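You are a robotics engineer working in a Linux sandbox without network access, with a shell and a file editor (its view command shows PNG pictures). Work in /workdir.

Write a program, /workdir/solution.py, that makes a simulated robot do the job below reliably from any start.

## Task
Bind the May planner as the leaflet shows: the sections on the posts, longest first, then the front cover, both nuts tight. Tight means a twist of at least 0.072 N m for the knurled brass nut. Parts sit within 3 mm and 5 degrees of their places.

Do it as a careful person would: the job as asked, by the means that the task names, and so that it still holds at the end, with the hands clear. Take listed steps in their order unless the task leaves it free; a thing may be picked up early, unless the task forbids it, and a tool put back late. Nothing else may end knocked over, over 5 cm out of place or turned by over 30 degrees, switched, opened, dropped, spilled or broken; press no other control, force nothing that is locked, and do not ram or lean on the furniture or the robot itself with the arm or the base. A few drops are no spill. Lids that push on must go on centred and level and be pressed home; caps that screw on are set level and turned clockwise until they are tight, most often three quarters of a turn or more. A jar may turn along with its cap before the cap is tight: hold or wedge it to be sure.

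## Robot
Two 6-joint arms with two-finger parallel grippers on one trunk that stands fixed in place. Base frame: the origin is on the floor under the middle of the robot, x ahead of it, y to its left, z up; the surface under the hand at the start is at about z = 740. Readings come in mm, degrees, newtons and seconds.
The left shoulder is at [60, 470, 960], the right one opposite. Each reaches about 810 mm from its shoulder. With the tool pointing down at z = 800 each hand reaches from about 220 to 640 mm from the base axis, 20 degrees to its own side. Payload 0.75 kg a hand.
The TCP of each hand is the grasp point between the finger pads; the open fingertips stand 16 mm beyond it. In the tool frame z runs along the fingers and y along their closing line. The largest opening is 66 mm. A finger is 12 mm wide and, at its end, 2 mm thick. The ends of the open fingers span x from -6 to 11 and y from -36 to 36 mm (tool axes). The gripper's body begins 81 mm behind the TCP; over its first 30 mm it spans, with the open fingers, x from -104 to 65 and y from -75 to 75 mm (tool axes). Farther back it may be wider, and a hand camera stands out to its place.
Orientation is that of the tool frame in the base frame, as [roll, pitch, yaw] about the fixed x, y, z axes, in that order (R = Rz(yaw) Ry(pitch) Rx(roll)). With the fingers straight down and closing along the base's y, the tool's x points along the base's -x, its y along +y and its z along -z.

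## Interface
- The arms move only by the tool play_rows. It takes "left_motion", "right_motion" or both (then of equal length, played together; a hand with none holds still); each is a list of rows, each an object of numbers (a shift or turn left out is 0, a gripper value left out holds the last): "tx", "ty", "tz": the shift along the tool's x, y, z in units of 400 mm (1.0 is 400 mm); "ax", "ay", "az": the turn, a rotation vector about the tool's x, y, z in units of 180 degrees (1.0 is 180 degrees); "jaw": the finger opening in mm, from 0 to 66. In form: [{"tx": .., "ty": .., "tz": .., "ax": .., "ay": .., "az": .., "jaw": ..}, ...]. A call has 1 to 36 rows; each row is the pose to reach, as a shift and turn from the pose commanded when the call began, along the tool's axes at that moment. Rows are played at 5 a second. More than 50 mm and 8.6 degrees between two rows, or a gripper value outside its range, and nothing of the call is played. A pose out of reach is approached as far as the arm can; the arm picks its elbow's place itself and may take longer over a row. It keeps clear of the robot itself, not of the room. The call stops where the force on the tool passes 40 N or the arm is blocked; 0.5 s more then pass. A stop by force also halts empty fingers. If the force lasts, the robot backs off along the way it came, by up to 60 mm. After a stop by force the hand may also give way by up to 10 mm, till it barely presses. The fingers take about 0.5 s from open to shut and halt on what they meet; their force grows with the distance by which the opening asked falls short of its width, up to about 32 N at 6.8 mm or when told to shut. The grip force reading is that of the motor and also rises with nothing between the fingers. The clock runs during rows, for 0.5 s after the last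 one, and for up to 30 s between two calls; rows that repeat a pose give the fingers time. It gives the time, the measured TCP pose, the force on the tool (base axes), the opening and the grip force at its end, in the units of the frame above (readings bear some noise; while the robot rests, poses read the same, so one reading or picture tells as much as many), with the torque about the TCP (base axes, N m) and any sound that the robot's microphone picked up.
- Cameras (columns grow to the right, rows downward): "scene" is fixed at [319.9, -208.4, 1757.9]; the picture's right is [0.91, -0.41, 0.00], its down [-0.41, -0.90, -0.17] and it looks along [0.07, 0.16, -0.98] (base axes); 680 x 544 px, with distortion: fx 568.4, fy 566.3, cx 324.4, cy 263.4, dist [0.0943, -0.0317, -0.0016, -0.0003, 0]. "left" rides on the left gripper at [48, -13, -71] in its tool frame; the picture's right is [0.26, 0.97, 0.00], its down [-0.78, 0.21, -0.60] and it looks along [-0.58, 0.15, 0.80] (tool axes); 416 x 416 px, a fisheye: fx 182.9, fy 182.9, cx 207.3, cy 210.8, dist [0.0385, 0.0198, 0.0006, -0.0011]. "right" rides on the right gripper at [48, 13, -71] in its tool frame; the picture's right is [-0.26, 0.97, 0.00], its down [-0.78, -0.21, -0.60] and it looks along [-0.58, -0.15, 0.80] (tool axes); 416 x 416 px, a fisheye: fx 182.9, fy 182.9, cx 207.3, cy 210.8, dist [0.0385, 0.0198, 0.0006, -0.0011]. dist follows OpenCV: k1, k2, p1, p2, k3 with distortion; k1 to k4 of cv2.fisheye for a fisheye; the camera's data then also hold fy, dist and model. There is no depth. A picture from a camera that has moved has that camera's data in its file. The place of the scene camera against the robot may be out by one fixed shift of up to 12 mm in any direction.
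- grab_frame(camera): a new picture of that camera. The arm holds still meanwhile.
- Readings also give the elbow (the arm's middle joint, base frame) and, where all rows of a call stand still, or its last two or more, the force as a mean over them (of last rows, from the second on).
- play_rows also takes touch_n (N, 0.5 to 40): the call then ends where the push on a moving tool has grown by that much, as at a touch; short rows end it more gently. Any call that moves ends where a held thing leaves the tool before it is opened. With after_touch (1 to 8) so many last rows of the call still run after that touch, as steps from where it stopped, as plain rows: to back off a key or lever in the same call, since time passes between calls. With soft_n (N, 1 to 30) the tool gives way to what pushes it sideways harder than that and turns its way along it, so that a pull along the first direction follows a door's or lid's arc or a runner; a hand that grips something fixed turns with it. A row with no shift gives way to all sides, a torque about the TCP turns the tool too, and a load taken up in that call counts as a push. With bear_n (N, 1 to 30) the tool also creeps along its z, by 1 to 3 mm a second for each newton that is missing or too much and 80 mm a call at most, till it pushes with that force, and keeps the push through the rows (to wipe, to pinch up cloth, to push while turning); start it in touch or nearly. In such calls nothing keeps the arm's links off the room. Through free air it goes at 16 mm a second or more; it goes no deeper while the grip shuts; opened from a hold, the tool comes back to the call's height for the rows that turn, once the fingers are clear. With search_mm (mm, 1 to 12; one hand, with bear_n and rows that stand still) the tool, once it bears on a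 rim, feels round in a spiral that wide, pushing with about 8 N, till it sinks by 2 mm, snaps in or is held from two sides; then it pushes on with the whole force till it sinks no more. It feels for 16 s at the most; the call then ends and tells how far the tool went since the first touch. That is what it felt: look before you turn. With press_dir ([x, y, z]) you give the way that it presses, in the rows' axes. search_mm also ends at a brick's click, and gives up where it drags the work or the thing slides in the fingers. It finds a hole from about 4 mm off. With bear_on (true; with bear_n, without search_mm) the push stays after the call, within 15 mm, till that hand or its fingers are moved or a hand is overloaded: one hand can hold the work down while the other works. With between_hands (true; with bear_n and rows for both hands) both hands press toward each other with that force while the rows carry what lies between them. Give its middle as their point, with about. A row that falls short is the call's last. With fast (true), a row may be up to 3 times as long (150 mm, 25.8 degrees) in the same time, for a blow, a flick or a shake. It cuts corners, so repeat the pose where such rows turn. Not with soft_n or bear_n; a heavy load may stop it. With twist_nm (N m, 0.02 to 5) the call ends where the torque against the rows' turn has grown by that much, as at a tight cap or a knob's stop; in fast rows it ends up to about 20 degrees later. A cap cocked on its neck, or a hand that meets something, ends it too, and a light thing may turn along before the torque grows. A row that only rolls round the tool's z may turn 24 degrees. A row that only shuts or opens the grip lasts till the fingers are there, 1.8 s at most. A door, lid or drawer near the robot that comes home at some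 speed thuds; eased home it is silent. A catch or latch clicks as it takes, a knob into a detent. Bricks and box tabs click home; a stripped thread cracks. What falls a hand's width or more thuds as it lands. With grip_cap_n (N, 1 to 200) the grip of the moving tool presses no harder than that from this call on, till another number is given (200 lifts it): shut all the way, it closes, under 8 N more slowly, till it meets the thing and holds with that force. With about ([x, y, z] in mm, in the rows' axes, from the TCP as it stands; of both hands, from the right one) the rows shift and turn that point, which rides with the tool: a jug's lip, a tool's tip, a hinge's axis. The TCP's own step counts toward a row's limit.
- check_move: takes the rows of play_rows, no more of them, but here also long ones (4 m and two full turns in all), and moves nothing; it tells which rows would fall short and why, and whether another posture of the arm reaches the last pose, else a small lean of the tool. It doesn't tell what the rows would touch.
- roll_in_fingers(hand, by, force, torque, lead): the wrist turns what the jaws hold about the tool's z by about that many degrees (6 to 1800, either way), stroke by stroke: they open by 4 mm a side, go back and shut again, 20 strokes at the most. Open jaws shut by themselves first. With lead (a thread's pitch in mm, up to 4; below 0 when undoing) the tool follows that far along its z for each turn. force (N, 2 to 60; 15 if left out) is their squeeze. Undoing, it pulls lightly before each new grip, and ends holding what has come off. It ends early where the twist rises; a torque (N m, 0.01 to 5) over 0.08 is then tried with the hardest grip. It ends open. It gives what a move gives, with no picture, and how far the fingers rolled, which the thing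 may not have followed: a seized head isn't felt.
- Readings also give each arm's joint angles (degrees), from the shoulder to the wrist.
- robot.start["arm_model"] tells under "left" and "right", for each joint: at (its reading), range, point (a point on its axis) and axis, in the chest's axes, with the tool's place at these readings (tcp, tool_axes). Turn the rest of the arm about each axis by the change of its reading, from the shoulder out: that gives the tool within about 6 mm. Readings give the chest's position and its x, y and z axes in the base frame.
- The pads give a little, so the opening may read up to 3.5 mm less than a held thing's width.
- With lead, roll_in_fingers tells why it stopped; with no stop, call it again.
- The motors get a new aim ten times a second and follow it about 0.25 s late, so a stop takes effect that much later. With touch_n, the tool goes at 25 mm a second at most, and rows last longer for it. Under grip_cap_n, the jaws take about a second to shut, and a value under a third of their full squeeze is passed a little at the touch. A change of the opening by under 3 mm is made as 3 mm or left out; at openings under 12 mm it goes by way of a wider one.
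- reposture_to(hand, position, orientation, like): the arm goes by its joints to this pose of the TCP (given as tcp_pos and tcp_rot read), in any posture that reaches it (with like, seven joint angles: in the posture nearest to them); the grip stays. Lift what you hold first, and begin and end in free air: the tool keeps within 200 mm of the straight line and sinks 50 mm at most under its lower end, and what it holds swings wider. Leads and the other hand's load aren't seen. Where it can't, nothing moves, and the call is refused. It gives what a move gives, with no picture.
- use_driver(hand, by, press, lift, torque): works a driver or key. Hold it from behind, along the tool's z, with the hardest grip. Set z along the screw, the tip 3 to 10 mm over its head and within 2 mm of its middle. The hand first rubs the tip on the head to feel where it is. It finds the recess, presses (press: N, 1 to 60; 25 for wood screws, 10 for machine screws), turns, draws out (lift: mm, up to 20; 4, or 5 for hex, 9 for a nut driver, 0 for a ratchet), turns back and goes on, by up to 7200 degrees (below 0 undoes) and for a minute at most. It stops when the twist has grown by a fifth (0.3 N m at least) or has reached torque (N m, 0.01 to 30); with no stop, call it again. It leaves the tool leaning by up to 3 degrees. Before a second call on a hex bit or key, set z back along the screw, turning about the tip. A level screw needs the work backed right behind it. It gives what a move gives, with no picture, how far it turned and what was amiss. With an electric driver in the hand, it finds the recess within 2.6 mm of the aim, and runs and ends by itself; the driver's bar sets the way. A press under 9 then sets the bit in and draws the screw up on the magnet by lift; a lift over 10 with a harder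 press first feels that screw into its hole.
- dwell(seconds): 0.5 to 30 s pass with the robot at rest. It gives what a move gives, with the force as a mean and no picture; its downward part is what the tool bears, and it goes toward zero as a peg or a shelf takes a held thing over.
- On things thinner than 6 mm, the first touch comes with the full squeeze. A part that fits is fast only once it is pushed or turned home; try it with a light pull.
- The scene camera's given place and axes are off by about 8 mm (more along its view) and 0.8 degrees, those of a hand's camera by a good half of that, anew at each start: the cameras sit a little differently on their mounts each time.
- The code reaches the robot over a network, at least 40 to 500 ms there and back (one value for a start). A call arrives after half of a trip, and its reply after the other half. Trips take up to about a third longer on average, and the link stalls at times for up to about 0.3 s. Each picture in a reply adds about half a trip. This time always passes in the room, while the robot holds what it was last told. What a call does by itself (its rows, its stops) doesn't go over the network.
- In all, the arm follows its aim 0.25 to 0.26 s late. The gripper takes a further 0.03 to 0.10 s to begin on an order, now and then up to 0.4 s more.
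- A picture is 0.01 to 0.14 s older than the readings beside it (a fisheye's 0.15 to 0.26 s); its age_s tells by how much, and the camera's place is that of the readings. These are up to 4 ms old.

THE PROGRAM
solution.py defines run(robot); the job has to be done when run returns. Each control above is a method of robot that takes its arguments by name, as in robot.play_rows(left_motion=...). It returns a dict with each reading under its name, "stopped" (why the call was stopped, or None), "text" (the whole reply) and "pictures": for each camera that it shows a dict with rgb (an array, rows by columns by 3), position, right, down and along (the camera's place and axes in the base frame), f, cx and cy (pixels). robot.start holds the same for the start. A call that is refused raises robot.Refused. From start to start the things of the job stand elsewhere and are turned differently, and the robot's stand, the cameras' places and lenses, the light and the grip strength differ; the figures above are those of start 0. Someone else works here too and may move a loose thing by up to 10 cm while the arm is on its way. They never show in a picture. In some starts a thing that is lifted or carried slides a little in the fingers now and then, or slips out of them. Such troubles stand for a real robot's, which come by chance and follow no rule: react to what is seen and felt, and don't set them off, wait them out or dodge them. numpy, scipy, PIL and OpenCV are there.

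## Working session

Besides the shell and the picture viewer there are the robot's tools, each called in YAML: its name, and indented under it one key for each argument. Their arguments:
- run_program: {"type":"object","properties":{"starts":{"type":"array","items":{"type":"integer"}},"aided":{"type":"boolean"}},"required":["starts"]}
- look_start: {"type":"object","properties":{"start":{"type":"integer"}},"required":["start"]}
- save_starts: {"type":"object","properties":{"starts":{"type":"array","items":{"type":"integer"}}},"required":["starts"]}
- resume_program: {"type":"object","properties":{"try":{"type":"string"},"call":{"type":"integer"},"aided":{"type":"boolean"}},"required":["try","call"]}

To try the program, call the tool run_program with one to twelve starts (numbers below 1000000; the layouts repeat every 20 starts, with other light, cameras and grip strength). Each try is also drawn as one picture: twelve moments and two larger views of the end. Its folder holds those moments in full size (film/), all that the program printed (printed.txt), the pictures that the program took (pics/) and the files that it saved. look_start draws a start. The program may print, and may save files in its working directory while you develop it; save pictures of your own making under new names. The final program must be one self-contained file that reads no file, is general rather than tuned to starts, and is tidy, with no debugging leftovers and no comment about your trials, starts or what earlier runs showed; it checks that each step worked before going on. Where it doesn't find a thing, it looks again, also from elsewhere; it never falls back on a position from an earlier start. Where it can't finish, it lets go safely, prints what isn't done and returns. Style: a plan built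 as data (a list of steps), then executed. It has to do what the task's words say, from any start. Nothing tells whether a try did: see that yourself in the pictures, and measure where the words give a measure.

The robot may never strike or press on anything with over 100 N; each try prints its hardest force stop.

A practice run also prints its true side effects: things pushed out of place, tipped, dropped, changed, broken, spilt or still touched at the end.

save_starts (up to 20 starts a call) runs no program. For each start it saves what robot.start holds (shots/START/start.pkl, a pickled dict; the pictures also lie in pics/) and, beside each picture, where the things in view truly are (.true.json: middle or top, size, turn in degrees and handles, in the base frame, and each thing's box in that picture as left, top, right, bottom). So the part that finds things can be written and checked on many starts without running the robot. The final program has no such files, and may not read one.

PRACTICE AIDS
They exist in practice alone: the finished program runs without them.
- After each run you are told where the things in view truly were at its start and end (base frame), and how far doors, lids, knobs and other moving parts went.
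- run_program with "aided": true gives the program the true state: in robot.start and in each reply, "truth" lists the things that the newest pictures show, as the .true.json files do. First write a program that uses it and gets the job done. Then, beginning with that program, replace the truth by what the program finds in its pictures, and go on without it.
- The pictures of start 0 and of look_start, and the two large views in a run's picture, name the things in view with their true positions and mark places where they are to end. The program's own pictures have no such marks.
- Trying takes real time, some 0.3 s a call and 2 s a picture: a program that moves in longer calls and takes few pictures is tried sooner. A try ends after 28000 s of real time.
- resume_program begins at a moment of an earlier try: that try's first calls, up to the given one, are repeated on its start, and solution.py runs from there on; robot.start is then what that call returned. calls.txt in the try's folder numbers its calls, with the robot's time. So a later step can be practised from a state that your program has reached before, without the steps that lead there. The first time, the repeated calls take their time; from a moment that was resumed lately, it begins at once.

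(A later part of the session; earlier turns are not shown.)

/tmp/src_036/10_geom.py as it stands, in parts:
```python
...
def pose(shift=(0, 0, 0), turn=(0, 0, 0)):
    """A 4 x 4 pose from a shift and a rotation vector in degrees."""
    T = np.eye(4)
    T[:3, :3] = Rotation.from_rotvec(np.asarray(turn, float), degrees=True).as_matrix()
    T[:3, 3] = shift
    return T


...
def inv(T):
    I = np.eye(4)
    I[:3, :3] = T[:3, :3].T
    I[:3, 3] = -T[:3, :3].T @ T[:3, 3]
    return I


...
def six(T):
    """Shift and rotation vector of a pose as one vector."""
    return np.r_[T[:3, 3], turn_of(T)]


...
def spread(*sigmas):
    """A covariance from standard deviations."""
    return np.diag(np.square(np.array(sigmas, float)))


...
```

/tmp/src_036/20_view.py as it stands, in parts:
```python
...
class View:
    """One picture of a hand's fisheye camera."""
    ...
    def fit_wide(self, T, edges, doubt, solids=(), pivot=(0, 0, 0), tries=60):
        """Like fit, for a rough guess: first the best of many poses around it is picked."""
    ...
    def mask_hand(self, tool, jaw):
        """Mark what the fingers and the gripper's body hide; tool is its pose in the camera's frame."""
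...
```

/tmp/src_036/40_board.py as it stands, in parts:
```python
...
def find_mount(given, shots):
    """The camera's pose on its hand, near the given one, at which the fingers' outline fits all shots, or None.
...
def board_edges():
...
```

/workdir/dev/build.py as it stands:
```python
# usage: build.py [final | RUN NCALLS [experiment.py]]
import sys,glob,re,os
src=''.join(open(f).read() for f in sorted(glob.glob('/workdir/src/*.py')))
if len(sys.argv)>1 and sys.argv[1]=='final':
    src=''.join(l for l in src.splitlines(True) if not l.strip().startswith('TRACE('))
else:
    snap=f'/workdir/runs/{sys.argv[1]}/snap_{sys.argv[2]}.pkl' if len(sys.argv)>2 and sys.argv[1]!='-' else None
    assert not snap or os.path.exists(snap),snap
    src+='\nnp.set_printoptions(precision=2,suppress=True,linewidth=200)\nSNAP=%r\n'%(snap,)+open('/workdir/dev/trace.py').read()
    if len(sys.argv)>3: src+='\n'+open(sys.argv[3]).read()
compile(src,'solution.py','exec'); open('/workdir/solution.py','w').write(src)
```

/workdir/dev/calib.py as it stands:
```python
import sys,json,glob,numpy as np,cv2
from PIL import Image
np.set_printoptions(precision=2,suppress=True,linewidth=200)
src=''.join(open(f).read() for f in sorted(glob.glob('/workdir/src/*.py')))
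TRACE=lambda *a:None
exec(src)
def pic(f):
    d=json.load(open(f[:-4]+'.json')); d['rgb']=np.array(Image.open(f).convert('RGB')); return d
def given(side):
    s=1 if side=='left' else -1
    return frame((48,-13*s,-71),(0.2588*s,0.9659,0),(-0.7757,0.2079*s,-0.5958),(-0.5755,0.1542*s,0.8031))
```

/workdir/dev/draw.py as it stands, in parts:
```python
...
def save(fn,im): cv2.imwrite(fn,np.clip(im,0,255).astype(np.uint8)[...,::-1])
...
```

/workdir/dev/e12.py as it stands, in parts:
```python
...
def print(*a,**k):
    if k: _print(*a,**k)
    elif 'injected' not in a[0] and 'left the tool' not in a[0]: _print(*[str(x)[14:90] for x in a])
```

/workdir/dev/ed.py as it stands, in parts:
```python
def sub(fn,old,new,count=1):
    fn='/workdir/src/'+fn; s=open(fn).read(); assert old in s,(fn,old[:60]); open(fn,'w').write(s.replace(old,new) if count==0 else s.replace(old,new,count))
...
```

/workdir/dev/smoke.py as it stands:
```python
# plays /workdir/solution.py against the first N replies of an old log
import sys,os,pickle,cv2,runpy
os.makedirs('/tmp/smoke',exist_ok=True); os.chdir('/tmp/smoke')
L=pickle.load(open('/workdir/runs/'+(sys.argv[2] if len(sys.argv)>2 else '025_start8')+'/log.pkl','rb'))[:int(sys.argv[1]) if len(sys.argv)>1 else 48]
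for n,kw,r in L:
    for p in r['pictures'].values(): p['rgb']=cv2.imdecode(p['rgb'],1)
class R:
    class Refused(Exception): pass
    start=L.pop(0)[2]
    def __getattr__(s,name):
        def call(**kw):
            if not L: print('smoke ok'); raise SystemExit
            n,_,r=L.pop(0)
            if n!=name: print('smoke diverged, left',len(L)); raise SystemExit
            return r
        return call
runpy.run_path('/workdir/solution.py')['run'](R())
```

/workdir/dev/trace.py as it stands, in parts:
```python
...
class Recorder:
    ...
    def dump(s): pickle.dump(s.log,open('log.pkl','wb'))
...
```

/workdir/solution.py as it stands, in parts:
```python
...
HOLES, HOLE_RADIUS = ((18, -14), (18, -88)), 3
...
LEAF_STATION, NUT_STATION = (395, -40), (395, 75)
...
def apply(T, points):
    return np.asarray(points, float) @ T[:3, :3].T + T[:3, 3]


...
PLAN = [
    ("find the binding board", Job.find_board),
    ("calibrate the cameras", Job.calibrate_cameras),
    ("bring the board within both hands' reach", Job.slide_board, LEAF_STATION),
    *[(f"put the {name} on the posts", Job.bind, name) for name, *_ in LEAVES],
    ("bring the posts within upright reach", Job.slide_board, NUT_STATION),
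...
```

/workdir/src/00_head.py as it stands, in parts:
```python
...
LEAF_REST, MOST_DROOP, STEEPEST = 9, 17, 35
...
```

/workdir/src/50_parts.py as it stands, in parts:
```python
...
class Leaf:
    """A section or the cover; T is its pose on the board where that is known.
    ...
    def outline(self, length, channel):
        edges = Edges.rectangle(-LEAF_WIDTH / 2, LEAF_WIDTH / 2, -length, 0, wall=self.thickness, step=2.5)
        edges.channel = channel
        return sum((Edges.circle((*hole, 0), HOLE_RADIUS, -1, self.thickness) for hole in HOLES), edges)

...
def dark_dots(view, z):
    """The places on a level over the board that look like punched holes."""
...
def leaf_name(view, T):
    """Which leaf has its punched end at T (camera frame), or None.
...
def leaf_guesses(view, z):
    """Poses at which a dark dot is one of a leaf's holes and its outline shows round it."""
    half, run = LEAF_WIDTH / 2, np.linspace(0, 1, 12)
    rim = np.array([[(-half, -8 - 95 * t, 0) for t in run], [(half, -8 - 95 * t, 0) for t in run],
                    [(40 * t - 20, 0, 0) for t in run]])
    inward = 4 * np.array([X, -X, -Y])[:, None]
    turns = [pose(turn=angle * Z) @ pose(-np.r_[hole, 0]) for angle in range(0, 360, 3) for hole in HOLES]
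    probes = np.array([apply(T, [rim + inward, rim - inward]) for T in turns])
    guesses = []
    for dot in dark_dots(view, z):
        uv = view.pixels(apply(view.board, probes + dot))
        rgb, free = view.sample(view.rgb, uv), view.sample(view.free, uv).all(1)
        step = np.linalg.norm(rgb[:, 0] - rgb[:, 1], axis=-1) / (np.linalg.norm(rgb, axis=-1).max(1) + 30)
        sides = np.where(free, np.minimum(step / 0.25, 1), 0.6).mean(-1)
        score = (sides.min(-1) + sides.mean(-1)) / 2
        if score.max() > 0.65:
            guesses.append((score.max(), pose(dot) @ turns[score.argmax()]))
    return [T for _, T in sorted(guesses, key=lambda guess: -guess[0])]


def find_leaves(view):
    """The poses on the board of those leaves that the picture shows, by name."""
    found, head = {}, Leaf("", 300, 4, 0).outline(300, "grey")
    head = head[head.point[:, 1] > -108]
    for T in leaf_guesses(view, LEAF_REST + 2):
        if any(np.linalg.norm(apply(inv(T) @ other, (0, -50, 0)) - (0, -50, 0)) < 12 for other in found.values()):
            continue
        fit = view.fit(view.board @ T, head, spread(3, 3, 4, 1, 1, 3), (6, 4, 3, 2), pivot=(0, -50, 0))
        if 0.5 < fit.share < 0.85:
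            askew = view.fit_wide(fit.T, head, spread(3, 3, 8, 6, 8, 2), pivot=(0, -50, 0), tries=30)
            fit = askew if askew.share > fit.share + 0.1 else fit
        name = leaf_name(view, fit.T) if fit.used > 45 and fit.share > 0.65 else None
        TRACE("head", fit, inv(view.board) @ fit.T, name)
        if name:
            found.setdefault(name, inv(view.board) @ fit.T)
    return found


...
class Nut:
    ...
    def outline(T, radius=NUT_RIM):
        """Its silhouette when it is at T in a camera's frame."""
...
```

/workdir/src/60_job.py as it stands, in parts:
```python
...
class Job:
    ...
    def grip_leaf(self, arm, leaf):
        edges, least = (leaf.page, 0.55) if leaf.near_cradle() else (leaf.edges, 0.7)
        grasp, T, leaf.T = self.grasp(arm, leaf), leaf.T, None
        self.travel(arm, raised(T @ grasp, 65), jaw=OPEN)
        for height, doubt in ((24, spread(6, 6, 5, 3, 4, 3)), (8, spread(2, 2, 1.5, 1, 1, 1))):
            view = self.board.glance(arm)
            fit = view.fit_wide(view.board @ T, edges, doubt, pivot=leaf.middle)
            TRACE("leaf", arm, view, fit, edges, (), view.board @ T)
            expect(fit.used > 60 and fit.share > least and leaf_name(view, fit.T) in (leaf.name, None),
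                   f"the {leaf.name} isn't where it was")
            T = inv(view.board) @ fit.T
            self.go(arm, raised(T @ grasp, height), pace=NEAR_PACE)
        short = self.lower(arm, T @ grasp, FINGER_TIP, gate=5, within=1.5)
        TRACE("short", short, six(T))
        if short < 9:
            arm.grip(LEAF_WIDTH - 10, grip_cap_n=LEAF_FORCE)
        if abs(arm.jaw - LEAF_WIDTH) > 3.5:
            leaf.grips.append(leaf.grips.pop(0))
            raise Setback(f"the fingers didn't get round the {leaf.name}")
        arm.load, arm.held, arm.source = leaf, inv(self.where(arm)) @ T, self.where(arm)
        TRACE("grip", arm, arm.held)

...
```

run_program:
  starts: [148,149,150,151,152,153,154,155,156,157,158,159]
  aided: false

```text
start 148: the program ran to its end; ended at 1343 s after 784 calls; force stops 0; side effects: none; picture: runs/038_start148/film.png
truly, at the start (base frame, mm): blue planner section middle [398.0, 230.0, 760.0], turned -90.0 degrees; purple planner section middle [313.0, -280.0, 760.0], turned -90.0 degrees; orange planner section middle [483.0, -280.0, 760.0], turned -90.0 degrees; yellow planner section middle [568.0, 230.0, 760.0], turned -90.0 degrees; green planner section middle [313.0, 230.0, 760.0], turned -90.0 degrees; red planner section middle [567.0, -280.0, 760.0], turned -90.0 degrees; pink planner section middle [397.0, -280.0, 760.0], turned -90.0 degrees; planner front cover middle [482.0, 230.0, 759.0], turned -90.0 degrees; knurled brass nut middle [380.0, 15.0, 755.0], turned 90.0 degrees; knurled brass nut middle [380.0, -65.0, 755.0], turned 90.0 degrees; binding board middle [440.0, -25.0, 752.0], turned -90.0 degrees; planner back board middle [490.0, -25.0, 781.0], turned -90.0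 degrees
truly, at the end (base frame, mm): blue planner section middle [489.0, -22.0, 766.0], turned -90.0 degrees; purple planner section middle [489.0, -16.0, 770.0], turned -90.0 degrees; orange planner section middle [489.0, -10.0, 774.0], turned -90.0 degrees; yellow planner section middle [488.0, -5.0, 778.0], turned -90.0 degrees; green planner section middle [489.0, 1.0, 782.0], turned -90.0 degrees; red planner section middle [489.0, 7.0, 786.0], turned -90.0 degrees; pink planner section middle [488.0, 13.0, 790.0], turned -90.0 degrees; planner front cover middle [488.0, 19.0, 793.0], turned -91.0 degrees; knurled brass nut middle [507.0, 61.0, 801.0], turned 63.0 degrees; knurled brass nut middle [507.0, -13.0, 801.0], turned 65.0 degrees; planner back board middle [489.0, -25.0, 781.0], turned -90.0 degrees; binding board middle [439.0, -25.0, 752.0], turned -90.0 degrees; ink pad block middle [560.0, 722.0, 752.0], turned -90.0 degrees
Trying to screw the first nut tight: stopped in row 3 (left hand): the held thing left the tool; the commanded pose is now the measured one
The nut is tight: it takes a twist of 0.142 N m.
The nut is tight: it takes a twist of 0.132 N m.
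The planner is bound.

start 149: the program ran to its end; ended at 1228 s after 697 calls; force stops 0; side effects: none; picture: runs/038_start149/film.png
truly, at the start (base frame, mm): blue planner section middle [398.0, 230.0, 760.0], turned -90.0 degrees; purple planner section middle [313.0, -280.0, 760.0], turned -90.0 degrees; orange planner section middle [483.0, -280.0, 760.0], turned -90.0 degrees; yellow planner section middle [568.0, 230.0, 760.0], turned -90.0 degrees; green planner section middle [313.0, 230.0, 760.0], turned -90.0 degrees; red planner section middle [567.0, -280.0, 760.0], turned -90.0 degrees; pink planner section middle [397.0, -280.0, 760.0], turned -90.0 degrees; planner front cover middle [482.0, 230.0, 759.0], turned -90.0 degrees; knurled brass nut middle [379.0, 38.0, 755.0], turned -129.0 degrees; knurled brass nut middle [380.0, -65.0, 755.0], turned 90.0 degrees; binding board middle [440.0, -25.0, 752.0], turned -90.0 degrees; planner back board middle [490.0, -25.0, 781.0], turned -90.0 degrees
truly, at the end (base frame, mm): blue planner section middle [485.0, -23.0, 766.0], turned -90.0 degrees; purple planner section middle [485.0, -17.0, 770.0], turned -90.0 degrees; orange planner section middle [486.0, -12.0, 774.0], turned -90.0 degrees; yellow planner section middle [486.0, -6.0, 778.0], turned -90.0 degrees; green planner section middle [486.0, 0.0, 782.0], turned -90.0 degrees; red planner section middle [486.0, 7.0, 786.0], turned -90.0 degrees; pink planner section middle [485.0, 13.0, 790.0], turned -91.0 degrees; planner front cover middle [485.0, 19.0, 793.0], turned -91.0 degrees; knurled brass nut middle [504.0, 61.0, 801.0], turned -152.0 degrees; knurled brass nut middle [503.0, -13.0, 801.0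], turned 46.0 degrees; planner back board middle [485.0, -25.0, 781.0], turned -90.0 degrees; binding board middle [436.0, -26.0, 752.0], turned -90.0 degrees; ink pad block middle [560.0, 722.0, 752.0], turned -90.0 degrees
The nut is tight: it takes a twist of 0.136 N m.
The nut is tight: it takes a twist of 0.134 N m.
The planner is bound.

start 150: the program ran to its end; ended at 1410 s after 713 calls; force stops 0; side effects: none; picture: runs/038_start150/film.png
truly, at the start (base frame, mm): blue planner section middle [398.0, 230.0, 760.0], turned -90.0 degrees; purple planner section middle [313.0, -280.0, 760.0], turned -90.0 degrees; orange planner section middle [483.0, -280.0, 760.0], turned -90.0 degrees; yellow planner section middle [568.0, 230.0, 760.0], turned -90.0 degrees; green planner section middle [313.0, 230.0, 760.0], turned -90.0 degrees; red planner section middle [568.0, -280.0, 760.0], turned -90.0 degrees; pink planner section middle [398.0, -280.0, 760.0], turned -90.0 degrees; planner front cover middle [482.0, 230.0, 759.0], turned -90.0 degrees; knurled brass nut middle [379.0, 45.0, 755.0], turned 102.0 degrees; knurled brass nut middle [395.0, -46.0, 755.0], turned 171.0 degrees; planner back board middle [490.0, -25.0, 781.0], turned -90.0 degrees; binding board middle [440.0, -25.0, 752.0], turned -90.0 degrees; binding leaflet middle [776.0, 11.0, 873.0], turned -79.0 degrees
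truly, at the end (base frame, mm): blue planner section middle [485.0, -23.0, 766.0], turned -90.0 degrees; purple planner section middle [485.0, -17.0, 770.0], turned -90.0 degrees; orange planner section middle [486.0, -11.0, 774.0], turned -90.0 degrees; yellow planner section middle [485.0, -5.0, 778.0], turned -90.0 degrees; green planner section middle [485.0, 1.0, 782.0], turned -90.0 degrees; red planner section middle [485.0, 7.0, 786.0], turned -91.0 degrees; pink planner section middle [485.0, 13.0, 790.0], turned -91.0 degrees; planner front cover middle [485.0, 19.0, 793.0], turned -91.0 degrees; knurled brass nut middle [504.0, 60.0, 801.0], turned 83.0 degrees; knurled brass nut middle [503.0, -14.0, 801.0], turned 120.0 degrees; planner back board middle [485.0, -26.0, 781.0], turned -90.0 degrees; binding board middle [436.0, -26.0, 752.0], turned -90.0 degrees; ink pad block middle [560.0, 722.0, 752.0], turned -90.0 degrees
The nut is tight: it takes a twist of 0.135 N m.
The nut is tight: it takes a twist of 0.139 N m.
The planner is bound.

start 151: the program ran to its end; ended at 1438 s after 666 calls; force stops 0; side effects: none; picture: runs/038_start151/film.png
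truly, at the start (base frame, mm): blue planner section middle [398.0, 230.0, 760.0], turned -90.0 degrees; purple planner section middle [313.0, -280.0, 760.0], turned -90.0 degrees; orange planner section middle [483.0, -280.0, 760.0], turned -90.0 degrees; yellow planner section middle [568.0, 230.0, 760.0], turned -90.0 degrees; green planner section middle [313.0, 230.0, 760.0], turned -90.0 degrees; red planner section middle [568.0, -280.0, 760.0], turned -90.0 degrees; pink planner section middle [398.0, -280.0, 760.0], turned -90.0 degrees; planner front cover middle [482.0, 230.0, 759.0], turned -90.0 degrees; knurled brass nut middle [380.0, 15.0, 755.0], turned 90.0 degrees; knurled brass nut middle [397.0, -71.0, 755.0], turned -48.0 degrees; binding board middle [440.0, -25.0, 752.0], turned -90.0 degrees; planner back board middle [490.0, -25.0, 781.0], turned -90.0 degrees
truly, at the end (base frame, mm): blue planner section middle [448.0, -38.0, 766.0], turned -90.0 degrees; purple planner section middle [448.0, -32.0, 770.0], turned -90.0 degrees; orange planner section middle [449.0, -26.0, 774.0], turned -90.0 degrees; yellow planner section middle [448.0, -20.0, 778.0], turned -90.0 degrees; green planner section middle [449.0, -14.0, 782.0], turned -90.0 degrees; red planner section middle [384.0, -291.0, 764.0], turned -90.0 degrees; pink planner section middle [358.0, -295.0, 760.0], turned -90.0 degrees; planner front cover middle [439.0, 215.0, 759.0], turned -90.0 degrees; knurled brass nut middle [338.0, 0.0, 755.0], turned 90.0 degrees; knurled brass nut middle [356.0, -86.0, 755.0], turned -47.0 degrees; planner back board middle [448.0, -40.0, 781.0], turned -90.0 degrees; binding board middle [398.0, -40.0, 752.0], turned -90.0 degrees
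Trying to put the blue section on the posts: stopped in row 9 (left hand): the held thing left the tool; the commanded pose is now the measured one
Trying to put the orange section on the posts: stopped in row 5 (right hand): the held thing left the tool; the commanded pose is now the measured one
Trying to put the red section on the posts: stopped in row 8 (right hand): the held thing left the tool; the commanded pose is now the measured one
Trying to put the red section on the posts: stopped in row 5 (right hand): the held thing left the tool; the commanded pose is now the measured one
Trying to put the red section on the posts: the red section isn't to be seen
Trying to put the red section on the posts: the red section isn't to be seen
Trying to put the red section on the posts: the red section isn't to be seen
Trying to put the red section on the posts: the red section isn't to be seen
Trying to put the red section on the posts: the red section isn't to be seen
Trying to put the red section on the posts: the red section isn't to be seen
Not done: put the red section on the posts; put the pink section on the posts; put the front cover on the posts; bring the posts within upright reach; screw the first nut tight; keep the planner in its cradle; screw the second nut tight; leave the planner in its cradle; slide the board back to its place

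start 152: the program ran to its end; ended at 1361 s after 751 calls; force stops 0; side effects: none; picture: runs/038_start152/film.png
truly, at the start (base frame, mm): blue planner section middle [397.0, 230.0, 760.0], turned -90.0 degrees; purple planner section middle [313.0, -280.0, 760.0], turned -90.0 degrees; orange planner section middle [483.0, -280.0, 760.0], turned -90.0 degrees; yellow planner section middle [567.0, 230.0, 760.0], turned -90.0 degrees; green planner section middle [312.0, 230.0, 760.0], turned -90.0 degrees; red planner section middle [568.0, -280.0, 760.0], turned -90.0 degrees; pink planner section middle [398.0, -280.0, 760.0], turned -90.0 degrees; planner front cover middle [482.0, 230.0, 759.0], turned -90.0 degrees; knurled brass nut middle [388.0, 91.0, 755.0], turned 75.0 degrees; knurled brass nut middle [380.0, -65.0, 755.0], turned 90.0 degrees; binding board middle [440.0, -25.0, 752.0], turned -90.0 degrees; planner back board middle [490.0, -25.0, 781.0], turned -90.0 degrees
truly, at the end (base frame, mm): blue planner section middle [486.0, -23.0, 767.0], turned -91.0 degrees; purple planner section middle [486.0, -16.0, 771.0], turned -90.0 degrees; orange planner section middle [486.0, -10.0, 775.0], turned -90.0 degrees; yellow planner section middle [486.0, -5.0, 779.0], turned -90.0 degrees; green planner section middle [486.0, 1.0, 783.0], turned -91.0 degrees; red planner section middle [486.0, 7.0, 787.0], turned -91.0 degrees; pink planner section middle [485.0, 13.0, 791.0], turned -91.0 degrees; planner front cover middle [485.0, 20.0, 794.0], turned -91.0 degrees; planner back board middle [485.0, -24.0, 783.0], turned -90.0 degrees; binding board middle [436.0, -25.0, 752.0], turned -90.0 degrees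; ink pad block middle [560.0, 722.0, 752.0], turned -90.0 degrees
The nut is tight: it takes a twist of 0.130 N m.
The nut is tight: it takes a twist of 0.130 N m.
The planner is bound.

start 153: the program ran to its end; ended at 1268 s after 748 calls; force stops 0; side effects: none; picture: runs/038_start153/film.png
truly, at the start (base frame, mm): blue planner section middle [397.0, 230.0, 760.0], turned -90.0 degrees; purple planner section middle [313.0, -280.0, 760.0], turned -90.0 degrees; orange planner section middle [483.0, -280.0, 760.0], turned -90.0 degrees; yellow planner section middle [567.0, 230.0, 760.0], turned -90.0 degrees; green planner section middle [312.0, 230.0, 760.0], turned -90.0 degrees; red planner section middle [568.0, -280.0, 760.0], turned -90.0 degrees; pink planner section middle [398.0, -280.0, 760.0], turned -90.0 degrees; planner front cover middle [482.0, 230.0, 759.0], turned -90.0 degrees; knurled brass nut middle [380.0, 15.0, 755.0], turned 90.0 degrees; knurled brass nut middle [380.0, -65.0, 755.0], turned 90.0 degrees; binding board middle [440.0, -25.0, 752.0], turned -90.0 degrees; planner back board middle [490.0, -25.0, 781.0], turned -90.0 degrees
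truly, at the end (base frame, mm): blue planner section middle [488.0, -22.0, 766.0], turned -90.0 degrees; purple planner section middle [488.0, -16.0, 770.0], turned -90.0 degrees; orange planner section middle [488.0, -10.0, 774.0], turned -90.0 degrees; yellow planner section middle [487.0, -4.0, 778.0], turned -90.0 degrees; green planner section middle [488.0, 2.0, 782.0], turned -90.0 degrees; red planner section middle [487.0, 9.0, 786.0], turned -90.0 degrees; pink planner section middle [487.0, 15.0, 790.0], turned -90.0 degrees; planner front cover middle [487.0, 21.0, 793.0], turned -90.0 degrees; knurled brass nut middle [506.0, 62.0, 801.0], turned 64.0 degrees; knurled brass nut middle [506.0, -12.0, 801.0], turned 45.0 degrees; planner back board middle [488.0, -24.0, 781.0], turned -90.0 degrees; binding board middle [438.0, -24.0, 752.0], turned -90.0 degrees; ink pad block middle [560.0, 722.0, 752.0], turned -90.0 degrees
The nut is tight: it takes a twist of 0.150 N m.
The nut is tight: it takes a twist of 0.135 N m.
The planner is bound.

start 154: the program ran to its end; ended at 1352 s after 752 calls; force stops 0; side effects: none; picture: runs/038_start154/film.png
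truly, at the start (base frame, mm): blue planner section middle [398.0, 230.0, 760.0], turned -90.0 degrees; purple planner section middle [313.0, -280.0, 760.0], turned -90.0 degrees; orange planner section middle [483.0, -280.0, 760.0], turned -90.0 degrees; yellow planner section middle [568.0, 230.0, 760.0], turned -90.0 degrees; green planner section middle [313.0, 230.0, 760.0], turned -90.0 degrees; red planner section middle [568.0, -280.0, 760.0], turned -90.0 degrees; pink planner section middle [397.0, -280.0, 760.0], turned -90.0 degrees; planner front cover middle [482.0, 230.0, 759.0], turned -90.0 degrees; knurled brass nut middle [380.0, 15.0, 755.0], turned 90.0 degrees; knurled brass nut middle [383.0, -53.0, 755.0], turned 71.0 degrees; binding board middle [440.0, -25.0, 752.0], turned -90.0 degrees; planner back board middle [490.0, -25.0, 781.0], turned -90.0 degrees
truly, at the end (base frame, mm): blue planner section middle [485.0, -21.0, 766.0], turned -90.0 degrees; purple planner section middle [485.0, -15.0, 770.0], turned -90.0 degrees; orange planner section middle [485.0, -10.0, 774.0], turned -90.0 degrees; yellow planner section middle [485.0, -4.0, 778.0], turned -90.0 degrees; green planner section middle [485.0, 3.0, 782.0], turned -90.0 degrees; red planner section middle [485.0, 8.0, 786.0], turned -90.0 degrees; pink planner section middle [485.0, 15.0, 790.0], turned -90.0 degrees; planner front cover middle [485.0, 21.0, 793.0], turned -90.0 degrees; knurled brass nut middle [503.0, 62.0, 801.0], turned 60.0 degrees; knurled brass nut middle [503.0, -12.0, 801.0], turned 44.0 degrees; planner back board middle [485.0, -24.0, 781.0], turned -90.0 degrees; binding board middle [435.0, -24.0, 752.0], turned -90.0 degrees; ink pad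 block middle [560.0, 722.0, 752.0], turned -90.0 degrees
The nut is tight: it takes a twist of 0.135 N m.
The nut is tight: it takes a twist of 0.136 N m.
The planner is bound.

start 155: the program ran to its end; ended at 1387 s after 762 calls; force stops 0; side effects: none; picture: runs/038_start155/film.png
truly, at the start (base frame, mm): blue planner section middle [448.0, 230.0, 760.0], turned -90.0 degrees; purple planner section middle [363.0, -280.0, 760.0], turned -90.0 degrees; orange planner section middle [533.0, -280.0, 760.0], turned -90.0 degrees; yellow planner section middle [618.0, 230.0, 760.0], turned -90.0 degrees; green planner section middle [363.0, 230.0, 760.0], turned -90.0 degrees; red planner section middle [618.0, -280.0, 760.0], turned -90.0 degrees; pink planner section middle [448.0, -280.0, 760.0], turned -90.0 degrees; planner front cover middle [532.0, 230.0, 759.0], turned -90.0 degrees; knurled brass nut middle [444.0, 44.0, 755.0], turned 29.0 degrees; knurled brass nut middle [430.0, -65.0, 755.0], turned 90.0 degrees; binding board middle [490.0, -25.0, 752.0], turned -90.0 degrees; planner back board middle [540.0, -25.0, 781.0], turned -90.0 degrees
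truly, at the end (base frame, mm): blue planner section middle [531.0, -22.0, 766.0], turned -90.0 degrees; purple planner section middle [531.0, -16.0, 770.0], turned -90.0 degrees; orange planner section middle [531.0, -10.0, 774.0], turned -90.0 degrees; yellow planner section middle [531.0, -4.0, 778.0], turned -90.0 degrees; green planner section middle [531.0, 2.0, 782.0], turned -91.0 degrees; red planner section middle [530.0, 8.0, 786.0], turned -91.0 degrees; pink planner section middle [531.0, 15.0, 790.0], turned -91.0 degrees; planner front cover middle [530.0, 21.0, 793.0], turned -91.0 degrees; knurled brass nut middle [549.0, 62.0, 801.0], turned -2.0 degrees; knurled brass nut middle [549.0, -12.0, 801.0], turned 61.0 degrees; planner back board middle [530.0, -24.0, 781.0], turned -90.0 degrees; binding board middle [481.0, -24.0, 752.0], turned -90.0 degrees; ink pad block middle [610.0, 722.0, 752.0], turned -90.0 degrees
Trying to put the orange section on the posts: stopped in row 3 (right hand): the held thing left the tool; the commanded pose is now the measured one
The nut is tight: it takes a twist of 0.142 N m.
The nut is tight: it takes a twist of 0.130 N m.
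The planner is bound.

start 156: the program ran to its end; ended at 1231 s after 743 calls; force stops 0; side effects: none; picture: runs/038_start156/film.png
truly, at the start (base frame, mm): blue planner section middle [398.0, 180.0, 760.0], turned -90.0 degrees; purple planner section middle [313.0, -330.0, 760.0], turned -90.0 degrees; orange planner section middle [483.0, -330.0, 760.0], turned -90.0 degrees; yellow planner section middle [568.0, 180.0, 760.0], turned -90.0 degrees; green planner section middle [313.0, 180.0, 760.0], turned -90.0 degrees; red planner section middle [568.0, -330.0, 760.0], turned -90.0 degrees; pink planner section middle [398.0, -330.0, 760.0], turned -90.0 degrees; planner front cover middle [482.0, 180.0, 759.0], turned -90.0 degrees; knurled brass nut middle [395.0, 32.0, 755.0], turned -134.0 degrees; knurled brass nut middle [380.0, -115.0, 755.0], turned 90.0 degrees; planner back board middle [490.0, -75.0, 781.0], turned -90.0 degrees; binding board middle [440.0, -75.0, 752.0], turned -90.0 degrees
truly, at the end (base frame, mm): blue planner section middle [487.0, -73.0, 766.0], turned -90.0 degrees; purple planner section middle [488.0, -66.0, 770.0], turned -90.0 degrees; orange planner section middle [487.0, -60.0, 774.0], turned -90.0 degrees; yellow planner section middle [487.0, -55.0, 778.0], turned -90.0 degrees; green planner section middle [487.0, -49.0, 782.0], turned -90.0 degrees; red planner section middle [487.0, -42.0, 786.0], turned -90.0 degrees; pink planner section middle [487.0, -37.0, 790.0], turned -90.0 degrees; planner front cover middle [487.0, -31.0, 793.0], turned -91.0 degrees; knurled brass nut middle [505.0, 12.0, 801.0], turned -162.0 degrees; knurled brass nut middle [505.0,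 -62.0, 801.0], turned 107.0 degrees; planner back board middle [487.0, -74.0, 781.0], turned -90.0 degrees; binding board middle [437.0, -75.0, 752.0], turned -90.0 degrees; ink pad block middle [560.0, 672.0, 752.0], turned -90.0 degrees
The nut is tight: it takes a twist of 0.148 N m.
The nut is tight: it takes a twist of 0.137 N m.
The planner is bound.

start 157: the program ran to its end; ended at 1376 s after 819 calls; force stops 0; side effects: none; picture: runs/038_start157/film.png
truly, at the start (base frame, mm): blue planner section middle [397.0, 180.0, 760.0], turned -90.0 degrees; purple planner section middle [313.0, -330.0, 760.0], turned -90.0 degrees; orange planner section middle [483.0, -330.0, 760.0], turned -90.0 degrees; yellow planner section middle [567.0, 180.0, 760.0], turned -90.0 degrees; green planner section middle [312.0, 180.0, 760.0], turned -90.0 degrees; red planner section middle [568.0, -330.0, 760.0], turned -90.0 degrees; pink planner section middle [398.0, -330.0, 760.0], turned -90.0 degrees; planner front cover middle [482.0, 180.0, 759.0], turned -90.0 degrees; knurled brass nut middle [380.0, -35.0, 755.0], turned 90.0 degrees; knurled brass nut middle [380.0, -115.0, 755.0], turned 90.0 degrees; binding board middle [440.0, -75.0, 752.0], turned -90.0 degrees; planner back board middle [490.0, -75.0, 781.0], turned -90.0 degrees
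truly, at the end (base frame, mm): blue planner section middle [485.0, -72.0, 766.0], turned -90.0 degrees; purple planner section middle [485.0, -66.0, 770.0], turned -90.0 degrees; orange planner section middle [485.0, -60.0, 774.0], turned -90.0 degrees; yellow planner section middle [485.0, -54.0, 778.0], turned -90.0 degrees; green planner section middle [485.0, -48.0, 782.0], turned -90.0 degrees; red planner section middle [485.0, -42.0, 786.0], turned -90.0 degrees; pink planner section middle [485.0, -36.0, 790.0], turned -90.0 degrees; planner front cover middle [484.0, -30.0, 793.0], turned -90.0 degrees; knurled brass nut middle [503.0, 12.0, 801.0], turned 65.0 degrees; knurled brass nut middle [503.0, -62.0, 801.0], turned 58.0 degrees; planner back board middle [485.0, -74.0, 781.0], turned -90.0 degrees; binding board middle [435.0, -74.0, 752.0], turned -90.0 degrees; ink pad block middle [560.0, 672.0, 752.0], turned -90.0 degrees
The nut is tight: it takes a twist of 0.138 N m.
Trying to screw the second nut tight: stopped in row 3 (left hand): the held thing left the tool; the commanded pose is now the measured one
The nut is tight: it takes a twist of 0.144 N m.
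The planner is bound.

start 158: the program ran to its end; ended at 1575 s after 823 calls; force stops 0; side effects: none; picture: runs/038_start158/film.png
truly, at the start (base frame, mm): blue planner section middle [498.0, 180.0, 760.0], turned -90.0 degrees; purple planner section middle [413.0, -330.0, 760.0], turned -90.0 degrees; orange planner section middle [583.0, -330.0, 760.0], turned -90.0 degrees; yellow planner section middle [668.0, 180.0, 760.0], turned -90.0 degrees; green planner section middle [413.0, 180.0, 760.0], turned -90.0 degrees; red planner section middle [668.0, -330.0, 760.0], turned -90.0 degrees; pink planner section middle [498.0, -330.0, 760.0], turned -90.0 degrees; planner front cover middle [582.0, 180.0, 759.0], turned -90.0 degrees; knurled brass nut middle [492.0, 25.0, 755.0], turned -170.0 degrees; knurled brass nut middle [480.0, -115.0, 755.0], turned 90.0 degrees; binding board middle [540.0, -75.0, 752.0], turned -90.0 degrees; planner back board middle [590.0, -75.0, 781.0], turned -90.0 degrees
truly, at the end (base frame, mm): blue planner section middle [567.0, -71.0, 766.0], turned -92.0 degrees; purple planner section middle [566.0, -65.0, 770.0], turned -92.0 degrees; orange planner section middle [567.0, -60.0, 774.0], turned -92.0 degrees; yellow planner section middle [567.0, -54.0, 778.0], turned -92.0 degrees; green planner section middle [567.0, -48.0, 782.0], turned -92.0 degrees; red planner section middle [567.0, -41.0, 786.0], turned -92.0 degrees; pink planner section middle [567.0, -35.0, 790.0], turned -92.0 degrees; planner front cover middle [567.0, -29.0, 793.0], turned -92.0 degrees; knurled brass nut middle [587.0, 12.0, 801.0], turned 78.0 degrees; planner back board middle [566.0, -74.0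, 781.0], turned -92.0 degrees; binding board middle [517.0, -72.0, 752.0], turned -92.0 degrees; ink pad block middle [660.0, 672.0, 752.0], turned -90.0 degrees
Trying to put the purple section on the posts: stopped in row 6 (right hand): the held thing left the tool; the commanded pose is now the measured one
Trying to put the green section on the posts: stopped in row 10 (left hand): the held thing left the tool; the commanded pose is now the measured one
The nut is tight: it takes a twist of 0.135 N m.
The nut is tight: it takes a twist of 0.139 N m.
The planner is bound.

start 159: the program ran to its end; ended at 1499 s after 773 calls; force stops 0; side effects: none; picture: runs/038_start159/film.png
truly, at the start (base frame, mm): blue planner section middle [398.0, 230.0, 760.0], turned -90.0 degrees; purple planner section middle [313.0, -280.0, 760.0], turned -90.0 degrees; orange planner section middle [483.0, -280.0, 760.0], turned -90.0 degrees; yellow planner section middle [568.0, 230.0, 760.0], turned -90.0 degrees; green planner section middle [313.0, 230.0, 760.0], turned -90.0 degrees; red planner section middle [568.0, -280.0, 760.0], turned -90.0 degrees; pink planner section middle [398.0, -280.0, 760.0], turned -90.0 degrees; planner front cover middle [482.0, 230.0, 759.0], turned -90.0 degrees; knurled brass nut middle [400.0, 26.0, 755.0], turned -167.0 degrees; knurled brass nut middle [380.0, -65.0, 755.0], turned 90.0 degrees; binding board middle [440.0, -25.0, 752.0], turned -90.0 degrees; planner back board middle [490.0, -25.0, 781.0], turned -90.0 degrees
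truly, at the end (base frame, mm): blue planner section middle [487.0, -22.0, 766.0], turned -90.0 degrees; purple planner section middle [487.0, -16.0, 770.0], turned -90.0 degrees; orange planner section middle [487.0, -10.0, 774.0], turned -90.0 degrees; yellow planner section middle [487.0, -5.0, 778.0], turned -90.0 degrees; green planner section middle [487.0, 1.0, 782.0], turned -91.0 degrees; red planner section middle [487.0, 7.0, 786.0], turned -91.0 degrees; pink planner section middle [487.0, 14.0, 790.0], turned -91.0 degrees; planner front cover middle [487.0, 20.0, 793.0], turned -91.0 degrees; planner back board middle [487.0, -25.0, 781.0], turned -90.0 degrees; binding board middle [437.0, -25.0, 752.0], turned -90.0 degrees; ink pad block middle [560.0, 722.0, 752.0], turned -90.0 degrees
Trying to put the purple section on the posts: stopped in row 4 (right hand): the held thing left the tool; the commanded pose is now the measured one
Trying to screw the first nut tight: stopped in row 3 (left hand): the held thing left the tool; the commanded pose is now the measured one
The nut is tight: it takes a twist of 0.147 N m.
The nut is tight: it takes a twist of 0.141 N m.
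The planner is bound.
```

```bash
cd /workdir && python - <<'E'
from PIL import Image,ImageDraw
import glob,json
r='runs/038_start151'
fs=sorted([f for f in glob.glob(f'{r}/pics/*.png') if 'right' in f],key=lambda f:int(f.split('/')[-1].split('_')[0]))
fs=fs[-9:-1]
W=Image.new('RGB',(416*4,416*2))
for i,f in enumerate(fs):
    im=Image.open(f); ImageDraw.Draw(im).text((5,5),f.split('/')[-1][:4],fill=(255,255,0),font_size=20); W.paste(im,(416*(i%4),416*(i//4)))
W.save('/tmp/end.png')
E
```

```text
(no output)
```

View /tmp/end.png

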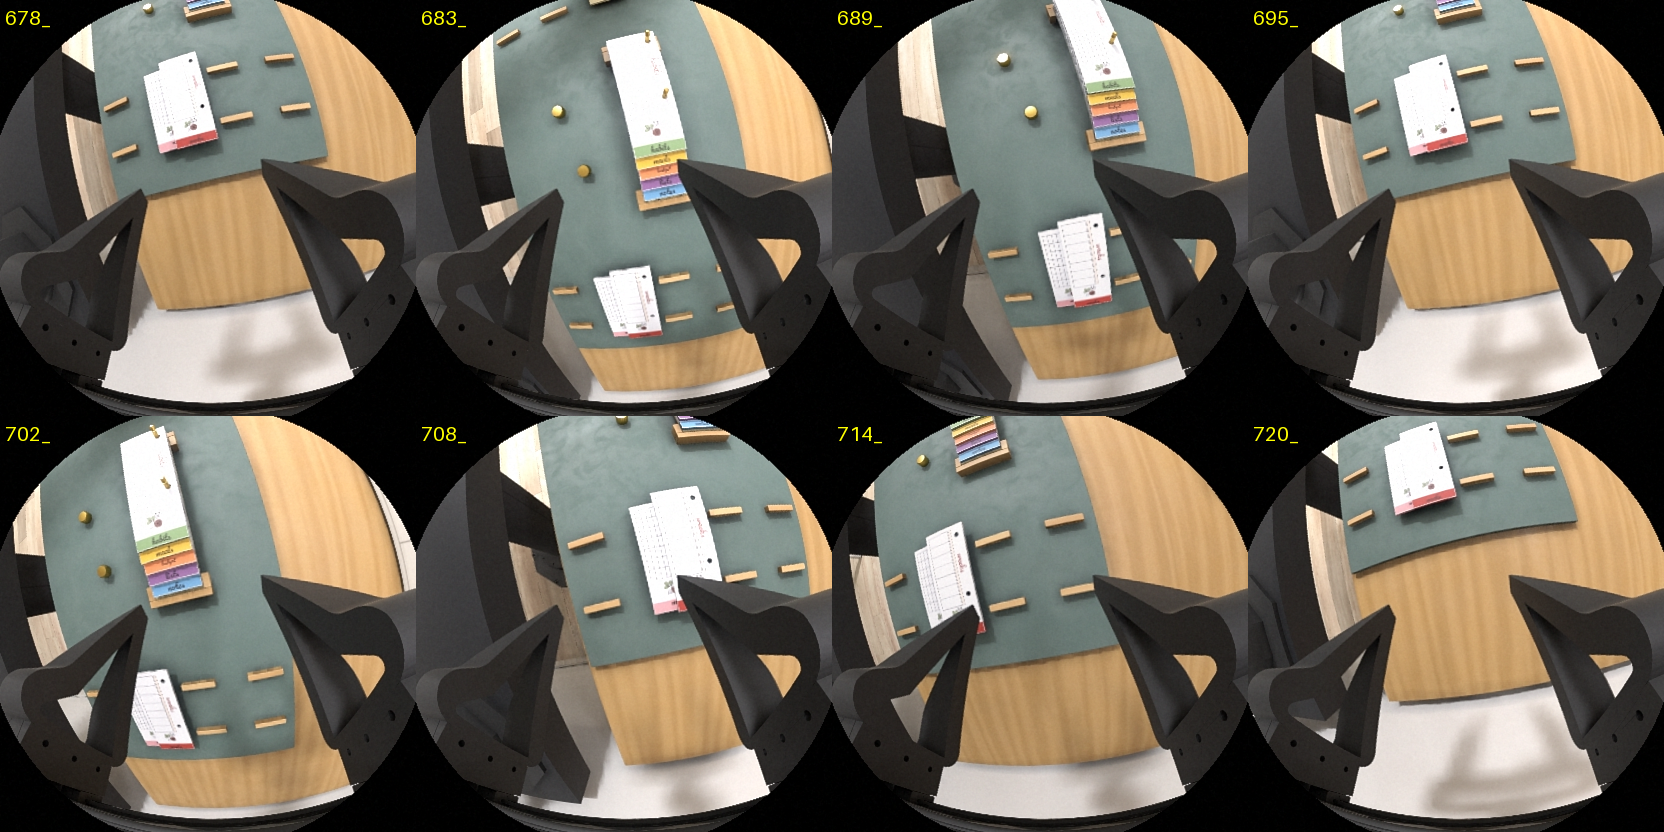

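```bash
cd /workdir && cat > /tmp/ov.py <<'E'
exec(open('/workdir/dev/calib.py').read())
import pickle,os
r='/workdir/runs/038_start151'; key=lambda f:int(f.split('/')[-1].split('_')[0])
fs=sorted(glob.glob(f'{r}/pics/*right.png'),key=key)
if not os.path.exists('/tmp/ov.pkl'):
    m=find_mount(given('right'),[(View(pic(f)),j) for f,j in zip(fs[2:4],(66,44))]); out=[]
    for f in fs[-9:-1]:
        v=View(pic(f)); v.mask_hand(inv(m),66); B=inv(v.read)@pose((398,-40,749))
        fit=max((v.fit_wide(B,board_edges(),spread(s,s,8,3,3,3),(),inv(B)[:3,3],tries=400) for s in(10,20)),key=lambda f:f.used*f.share)
        out.append((f,m,fit.T,fit.used,fit.share))
    pickle.dump(out,open('/tmp/ov.pkl','wb'))
red=Leaf('red section',136,4,35); truth=pose((-14,-251+68,17))
for f,m,B,u,s in pickle.load(open('/tmp/ov.pkl','rb')):
    v=View(pic(f)); v.mask_hand(inv(m),66); v.board=B
    g=[T for T in leaf_guesses(v,LEAF_REST+2) if np.linalg.norm(T[:2,3]-truth[:2,3])<20]
    head=Leaf("", 300, 4, 0).outline(300, "grey"); head=head[head.point[:, 1] > -108]
    h=v.fit_wide(B@truth,head,spread(3, 3, 4, 1, 1, 3),pivot=(0,-50,0)); e=v.fit_wide(B@truth,red.edges,spread(6, 6, 5, 3, 4, 3),pivot=red.middle)
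    print(key(f),u,'%.2f'%s,'guess',len(g),'head %d %.2f'%(h.used,h.share),leaf_name(v,h.T),'edges %d %.2f'%(e.used,e.share),six(inv(B)@e.T).round(0),{k[:4]:six(T).round(0).tolist() for k,T in find_leaves(v).items()})
E
python /tmp/ov.py
```

```text
678 124 0.87 guess 0 head 90 0.72 red section edges 125 0.75 [ -15. -184.   19.   -0.   -0.   -0.] {}
683 237 0.74 guess 0 head 66 0.65 red section edges 89 0.63 [ -14. -176.   30.    7.    1.   -1.] {}
689 178 0.64 guess 0 head 92 0.74 red section edges 131 0.78 [ -16. -183.   19.   -0.    0.   -0.] {}
695 123 0.85 guess 0 head 90 0.72 red section edges 123 0.74 [ -14. -184.   20.   -1.    0.   -0.] {}
702 239 0.71 guess 0 head 44 0.65 red section edges 77 0.72 [ -16. -183.   18.   -0.   -0.    0.] {}
708 92 0.91 guess 0 head 89 0.73 None edges 94 0.72 [ -15. -183.   20.    0.    1.   -0.] {}
714 119 0.77 guess 1 head 62 0.78 None edges 62 0.78 [ -16. -183.   17.   -0.   -0.   -0.] {}
720 95 0.83 guess 0 head 85 0.71 red section edges 100 0.70 [ -15. -182.   19.   -0.   -0.   -0.] {}
```

```bash
cd /workdir && cp -r src /tmp/src_038 && cp solution.py /tmp/solution_038.py && python - <<'E'
import sys; sys.path.insert(0,'dev')
from ed import *
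sub('50_parts.py','''    """Poses at which a dark dot is one of a leaf's holes and its outline shows round it."""''','''    """Poses at which a dark dot is one of a leaf's holes and its outline shows round it.

    Where both holes show, one side may be missing: it can lie on another leaf.
    """''')
sub('50_parts.py','''    guesses = []
    for dot in dark_dots(view, z):''','''    holes = np.array([apply(T, [(*hole, 0) for hole in HOLES]) for T in turns])
    guesses, dots = [], dark_dots(view, z)
    for dot in dots:''')
sub('50_parts.py','''        score = (sides.min(-1) + sides.mean(-1)) / 2
''','''        paired = np.linalg.norm(holes[:, :, None] + dot - dots, axis=-1).min(2).max(1) < 6
        score = (np.maximum(sides.min(-1), 0.8 * paired * np.median(sides, -1)) + sides.mean(-1)) / 2
''')
sub('50_parts.py','fit.used > 45 and fit.share > 0.65 else None','fit.used > 45 and fit.share > 0.6 else None')
sub('60_job.py','(leaf.edges, 0.7)','(leaf.edges, 0.6)')
E
python /tmp/ov.py | cut -c1-40,95-
cat > /tmp/reg.py <<'E'
exec(open('/workdir/dev/calib.py').read())
from multiprocessing import Pool
cv2.setNumThreads(1)
old={'TRACE':TRACE}; exec(''.join(open(f).read() for f in sorted(glob.glob('/tmp/src_038/*.py'))),old)
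key=lambda f:int(f.split('/')[-1].split('_')[0])
def one(a):
    r,side=a; fs=sorted(glob.glob(f'{r}/pics/*{side}.png'),key=key); out=[];n=0
    m=find_mount(given(side),[(View(pic(f)),j) for f,j in zip(fs[2:4],(66,44))])
    fs=[f for f in fs[5:] if json.load(open(f[:-4]+'.json'))['position'][2]>935][:7]
    for f in fs:
        v=View(pic(f)); v.mask_hand(inv(m),66); B=inv(v.read)@pose((398,-40,749))
        fit=v.fit_wide(B,board_edges(),spread(15,15,8,3,3,3),(),inv(B)[:3,3],tries=300)
        if fit.used<80 or fit.share<0.6: continue
        v.board=fit.T; a,b=old['find_leaves'](v),find_leaves(v); n+=1
        for k in set(a)|set(b):
            if k not in a or k not in b or abs(a[k]-b[k]).max()>3: out.append((r[-3:],f.split('/')[-1][:-4],k,*[six(d[k]).round(0).tolist() if k in d else None for d in(a,b)]))
    return n,out
with Pool(2) as p: R=p.map(one,[(r,s) for r in sorted(glob.glob('/workdir/runs/03[78]_*')) for s in('left','right')])
print(sum(n for n,_ in R),'views')
for n,o in R:
    for x in o: print(*x)
E
timeout 550 python /tmp/reg.py | head -40
```

```text
678 124 0.87 guess 2 head 90 0.72 red se-0.] {'red ': [-15.0, -183.0, 18.0, -1.0, 0.0, -0.0]}
683 237 0.74 guess 2 head 66 0.65 red se1.] {'red ': [-15.0, -182.0, 19.0, 0.0, -0.0, -0.0]}
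689 178 0.64 guess 2 head 92 0.74 red se-0.] {'red ': [-16.0, -183.0, 19.0, 0.0, -0.0, -0.0]}
695 123 0.85 guess 2 head 90 0.72 red se-0.] {'red ': [-15.0, -183.0, 19.0, -1.0, 0.0, -0.0]}
702 239 0.71 guess 2 head 44 0.65 red se0.] {'red ': [-16.0, -183.0, 17.0, -1.0, 0.0, 0.0]}
708 92 0.91 guess 2 head 89 0.73 None ed
714 119 0.77 guess 2 head 62 0.78 None e
720 95 0.83 guess 2 head 85 0.71 red sec0.] {'red ': [-15.0, -181.0, 18.0, -0.0, 0.0, -0.0]}
175 views
142 076_left blue section None [-40.0, 353.0, 14.0, -0.0, 1.0, -0.0]
151 420_right red section None [-15.0, -183.0, 19.0, -1.0, 0.0, -0.0]
151 426_right red section None [-15.0, -183.0, 18.0, 0.0, -0.0, -0.0]
```

save_starts:
  starts: [151]

```text
shots/151: start.pkl, pics/000_scene.true.json, pics/000_right.true.json, pics/000_left.true.json
```

```bash
cd /workdir && python dev/build.py final && cat >> solution.py <<'E'


import pickle
def _known(job):
    job.stack[:] = list(job.leaves.values())[:5]
    for leaf in job.stack: leaf.T = leaf.seat
    job.station = LEAF_STATION
PLAN[2:8] = [("set up", _known)]
del PLAN[6:]
class _Shim:
    def __init__(s, robot): s.r = robot; s.start = pickle.load(open('/workdir/shots/151/start.pkl', 'rb'))
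    def __getattr__(s, k): return getattr(s.r, k)
_run = run
def run(robot): _run(_Shim(robot))
E
python - <<'E'
import re
s=open('/workdir/solution.py').read(); g={}; exec(s,g); print([p[0] for p in g['PLAN']])
E
awk '$4=="grab_frame"{n++} {print}' runs/038_start151/calls.txt | sed -n '372,392p' | tr '\n' ';'
```

```text
['find the binding board', 'calibrate the cameras', 'set up', 'put the red section on the posts', 'put the pink section on the posts', 'put the front cover on the posts']
372 668.1 s grab_frame;373 674.2 s play_rows;374 674.4 s grab_frame;375 679.4 s play_rows;376 685.9 s play_rows;377 686.1 s grab_frame;378 691.5 s play_rows;379 697.4 s play_rows;380 697.6 s grab_frame;381 702.1 s play_rows;382 708.1 s play_rows;383 708.3 s grab_frame;384 712.8 s play_rows;385 716.0 s play_rows;386 716.2 s grab_frame;387 718.0 s play_rows;388 721.0 s play_rows;389 721.2 s grab_frame;390 723.1 s play_rows;391 728.5 s play_rows;392 728.6 s grab_frame;
```

resume_program:
  try: "038_start151"
  call: 391

```text
start 151: the program ran to its end; ended at 1052 s after 173 calls; force stops 0; side effects: none; picture: runs/040_start151/film.png
truly, at the start (base frame, mm): blue planner section middle [398.0, 230.0, 760.0], turned -90.0 degrees; purple planner section middle [313.0, -280.0, 760.0], turned -90.0 degrees; orange planner section middle [483.0, -280.0, 760.0], turned -90.0 degrees; yellow planner section middle [568.0, 230.0, 760.0], turned -90.0 degrees; green planner section middle [313.0, 230.0, 760.0], turned -90.0 degrees; red planner section middle [568.0, -280.0, 760.0], turned -90.0 degrees; pink planner section middle [398.0, -280.0, 760.0], turned -90.0 degrees; planner front cover middle [482.0, 230.0, 759.0], turned -90.0 degrees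; knurled brass nut middle [380.0, 15.0, 755.0], turned 90.0 degrees; knurled brass nut middle [397.0, -71.0, 755.0], turned -48.0 degrees; binding board middle [440.0, -25.0, 752.0], turned -90.0 degrees; planner back board middle [490.0, -25.0, 781.0], turned -90.0 degrees
truly, at the end (base frame, mm): blue planner section middle [448.0, -39.0, 766.0], turned -90.0 degrees; purple planner section middle [448.0, -32.0, 770.0], turned -90.0 degrees; orange planner section middle [448.0, -26.0, 774.0], turned -90.0 degrees; yellow planner section middle [448.0, -20.0, 778.0], turned -90.0 degrees; green planner section middle [449.0, -14.0, 782.0], turned -90.0 degrees; red planner section middle [448.0, -8.0, 786.0], turned -90.0 degrees; pink planner section middle [448.0, -2.0, 790.0], turned -90.0 degrees; planner front cover middle [448.0, 4.0, 793.0], turned -90.0 degrees; knurled brass nut middle [338.0, 0.0, 755.0], turned 90.0 degrees; knurled brass nut middle [356.0, -86.0, 755.0], turned -47.0 degrees; planner back board middle [448.0, -40.0, 781.0], turned -90.0 degrees; binding board middle [398.0, -40.0, 752.0], turned -90.0 degrees
The planner is bound.
```

```bash
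cd /workdir && python dev/build.py final && python dev/smoke.py 50 | tail -1; grep -c "TRACE\|pickle\|_Shim" solution.py; awk 'length>120' solution.py | wc -l; diff solution.py /tmp/solution_038.py | grep -c '^[<>]'; cp -r src /tmp/src_041
```

```text
smoke ok
0
0
17
```

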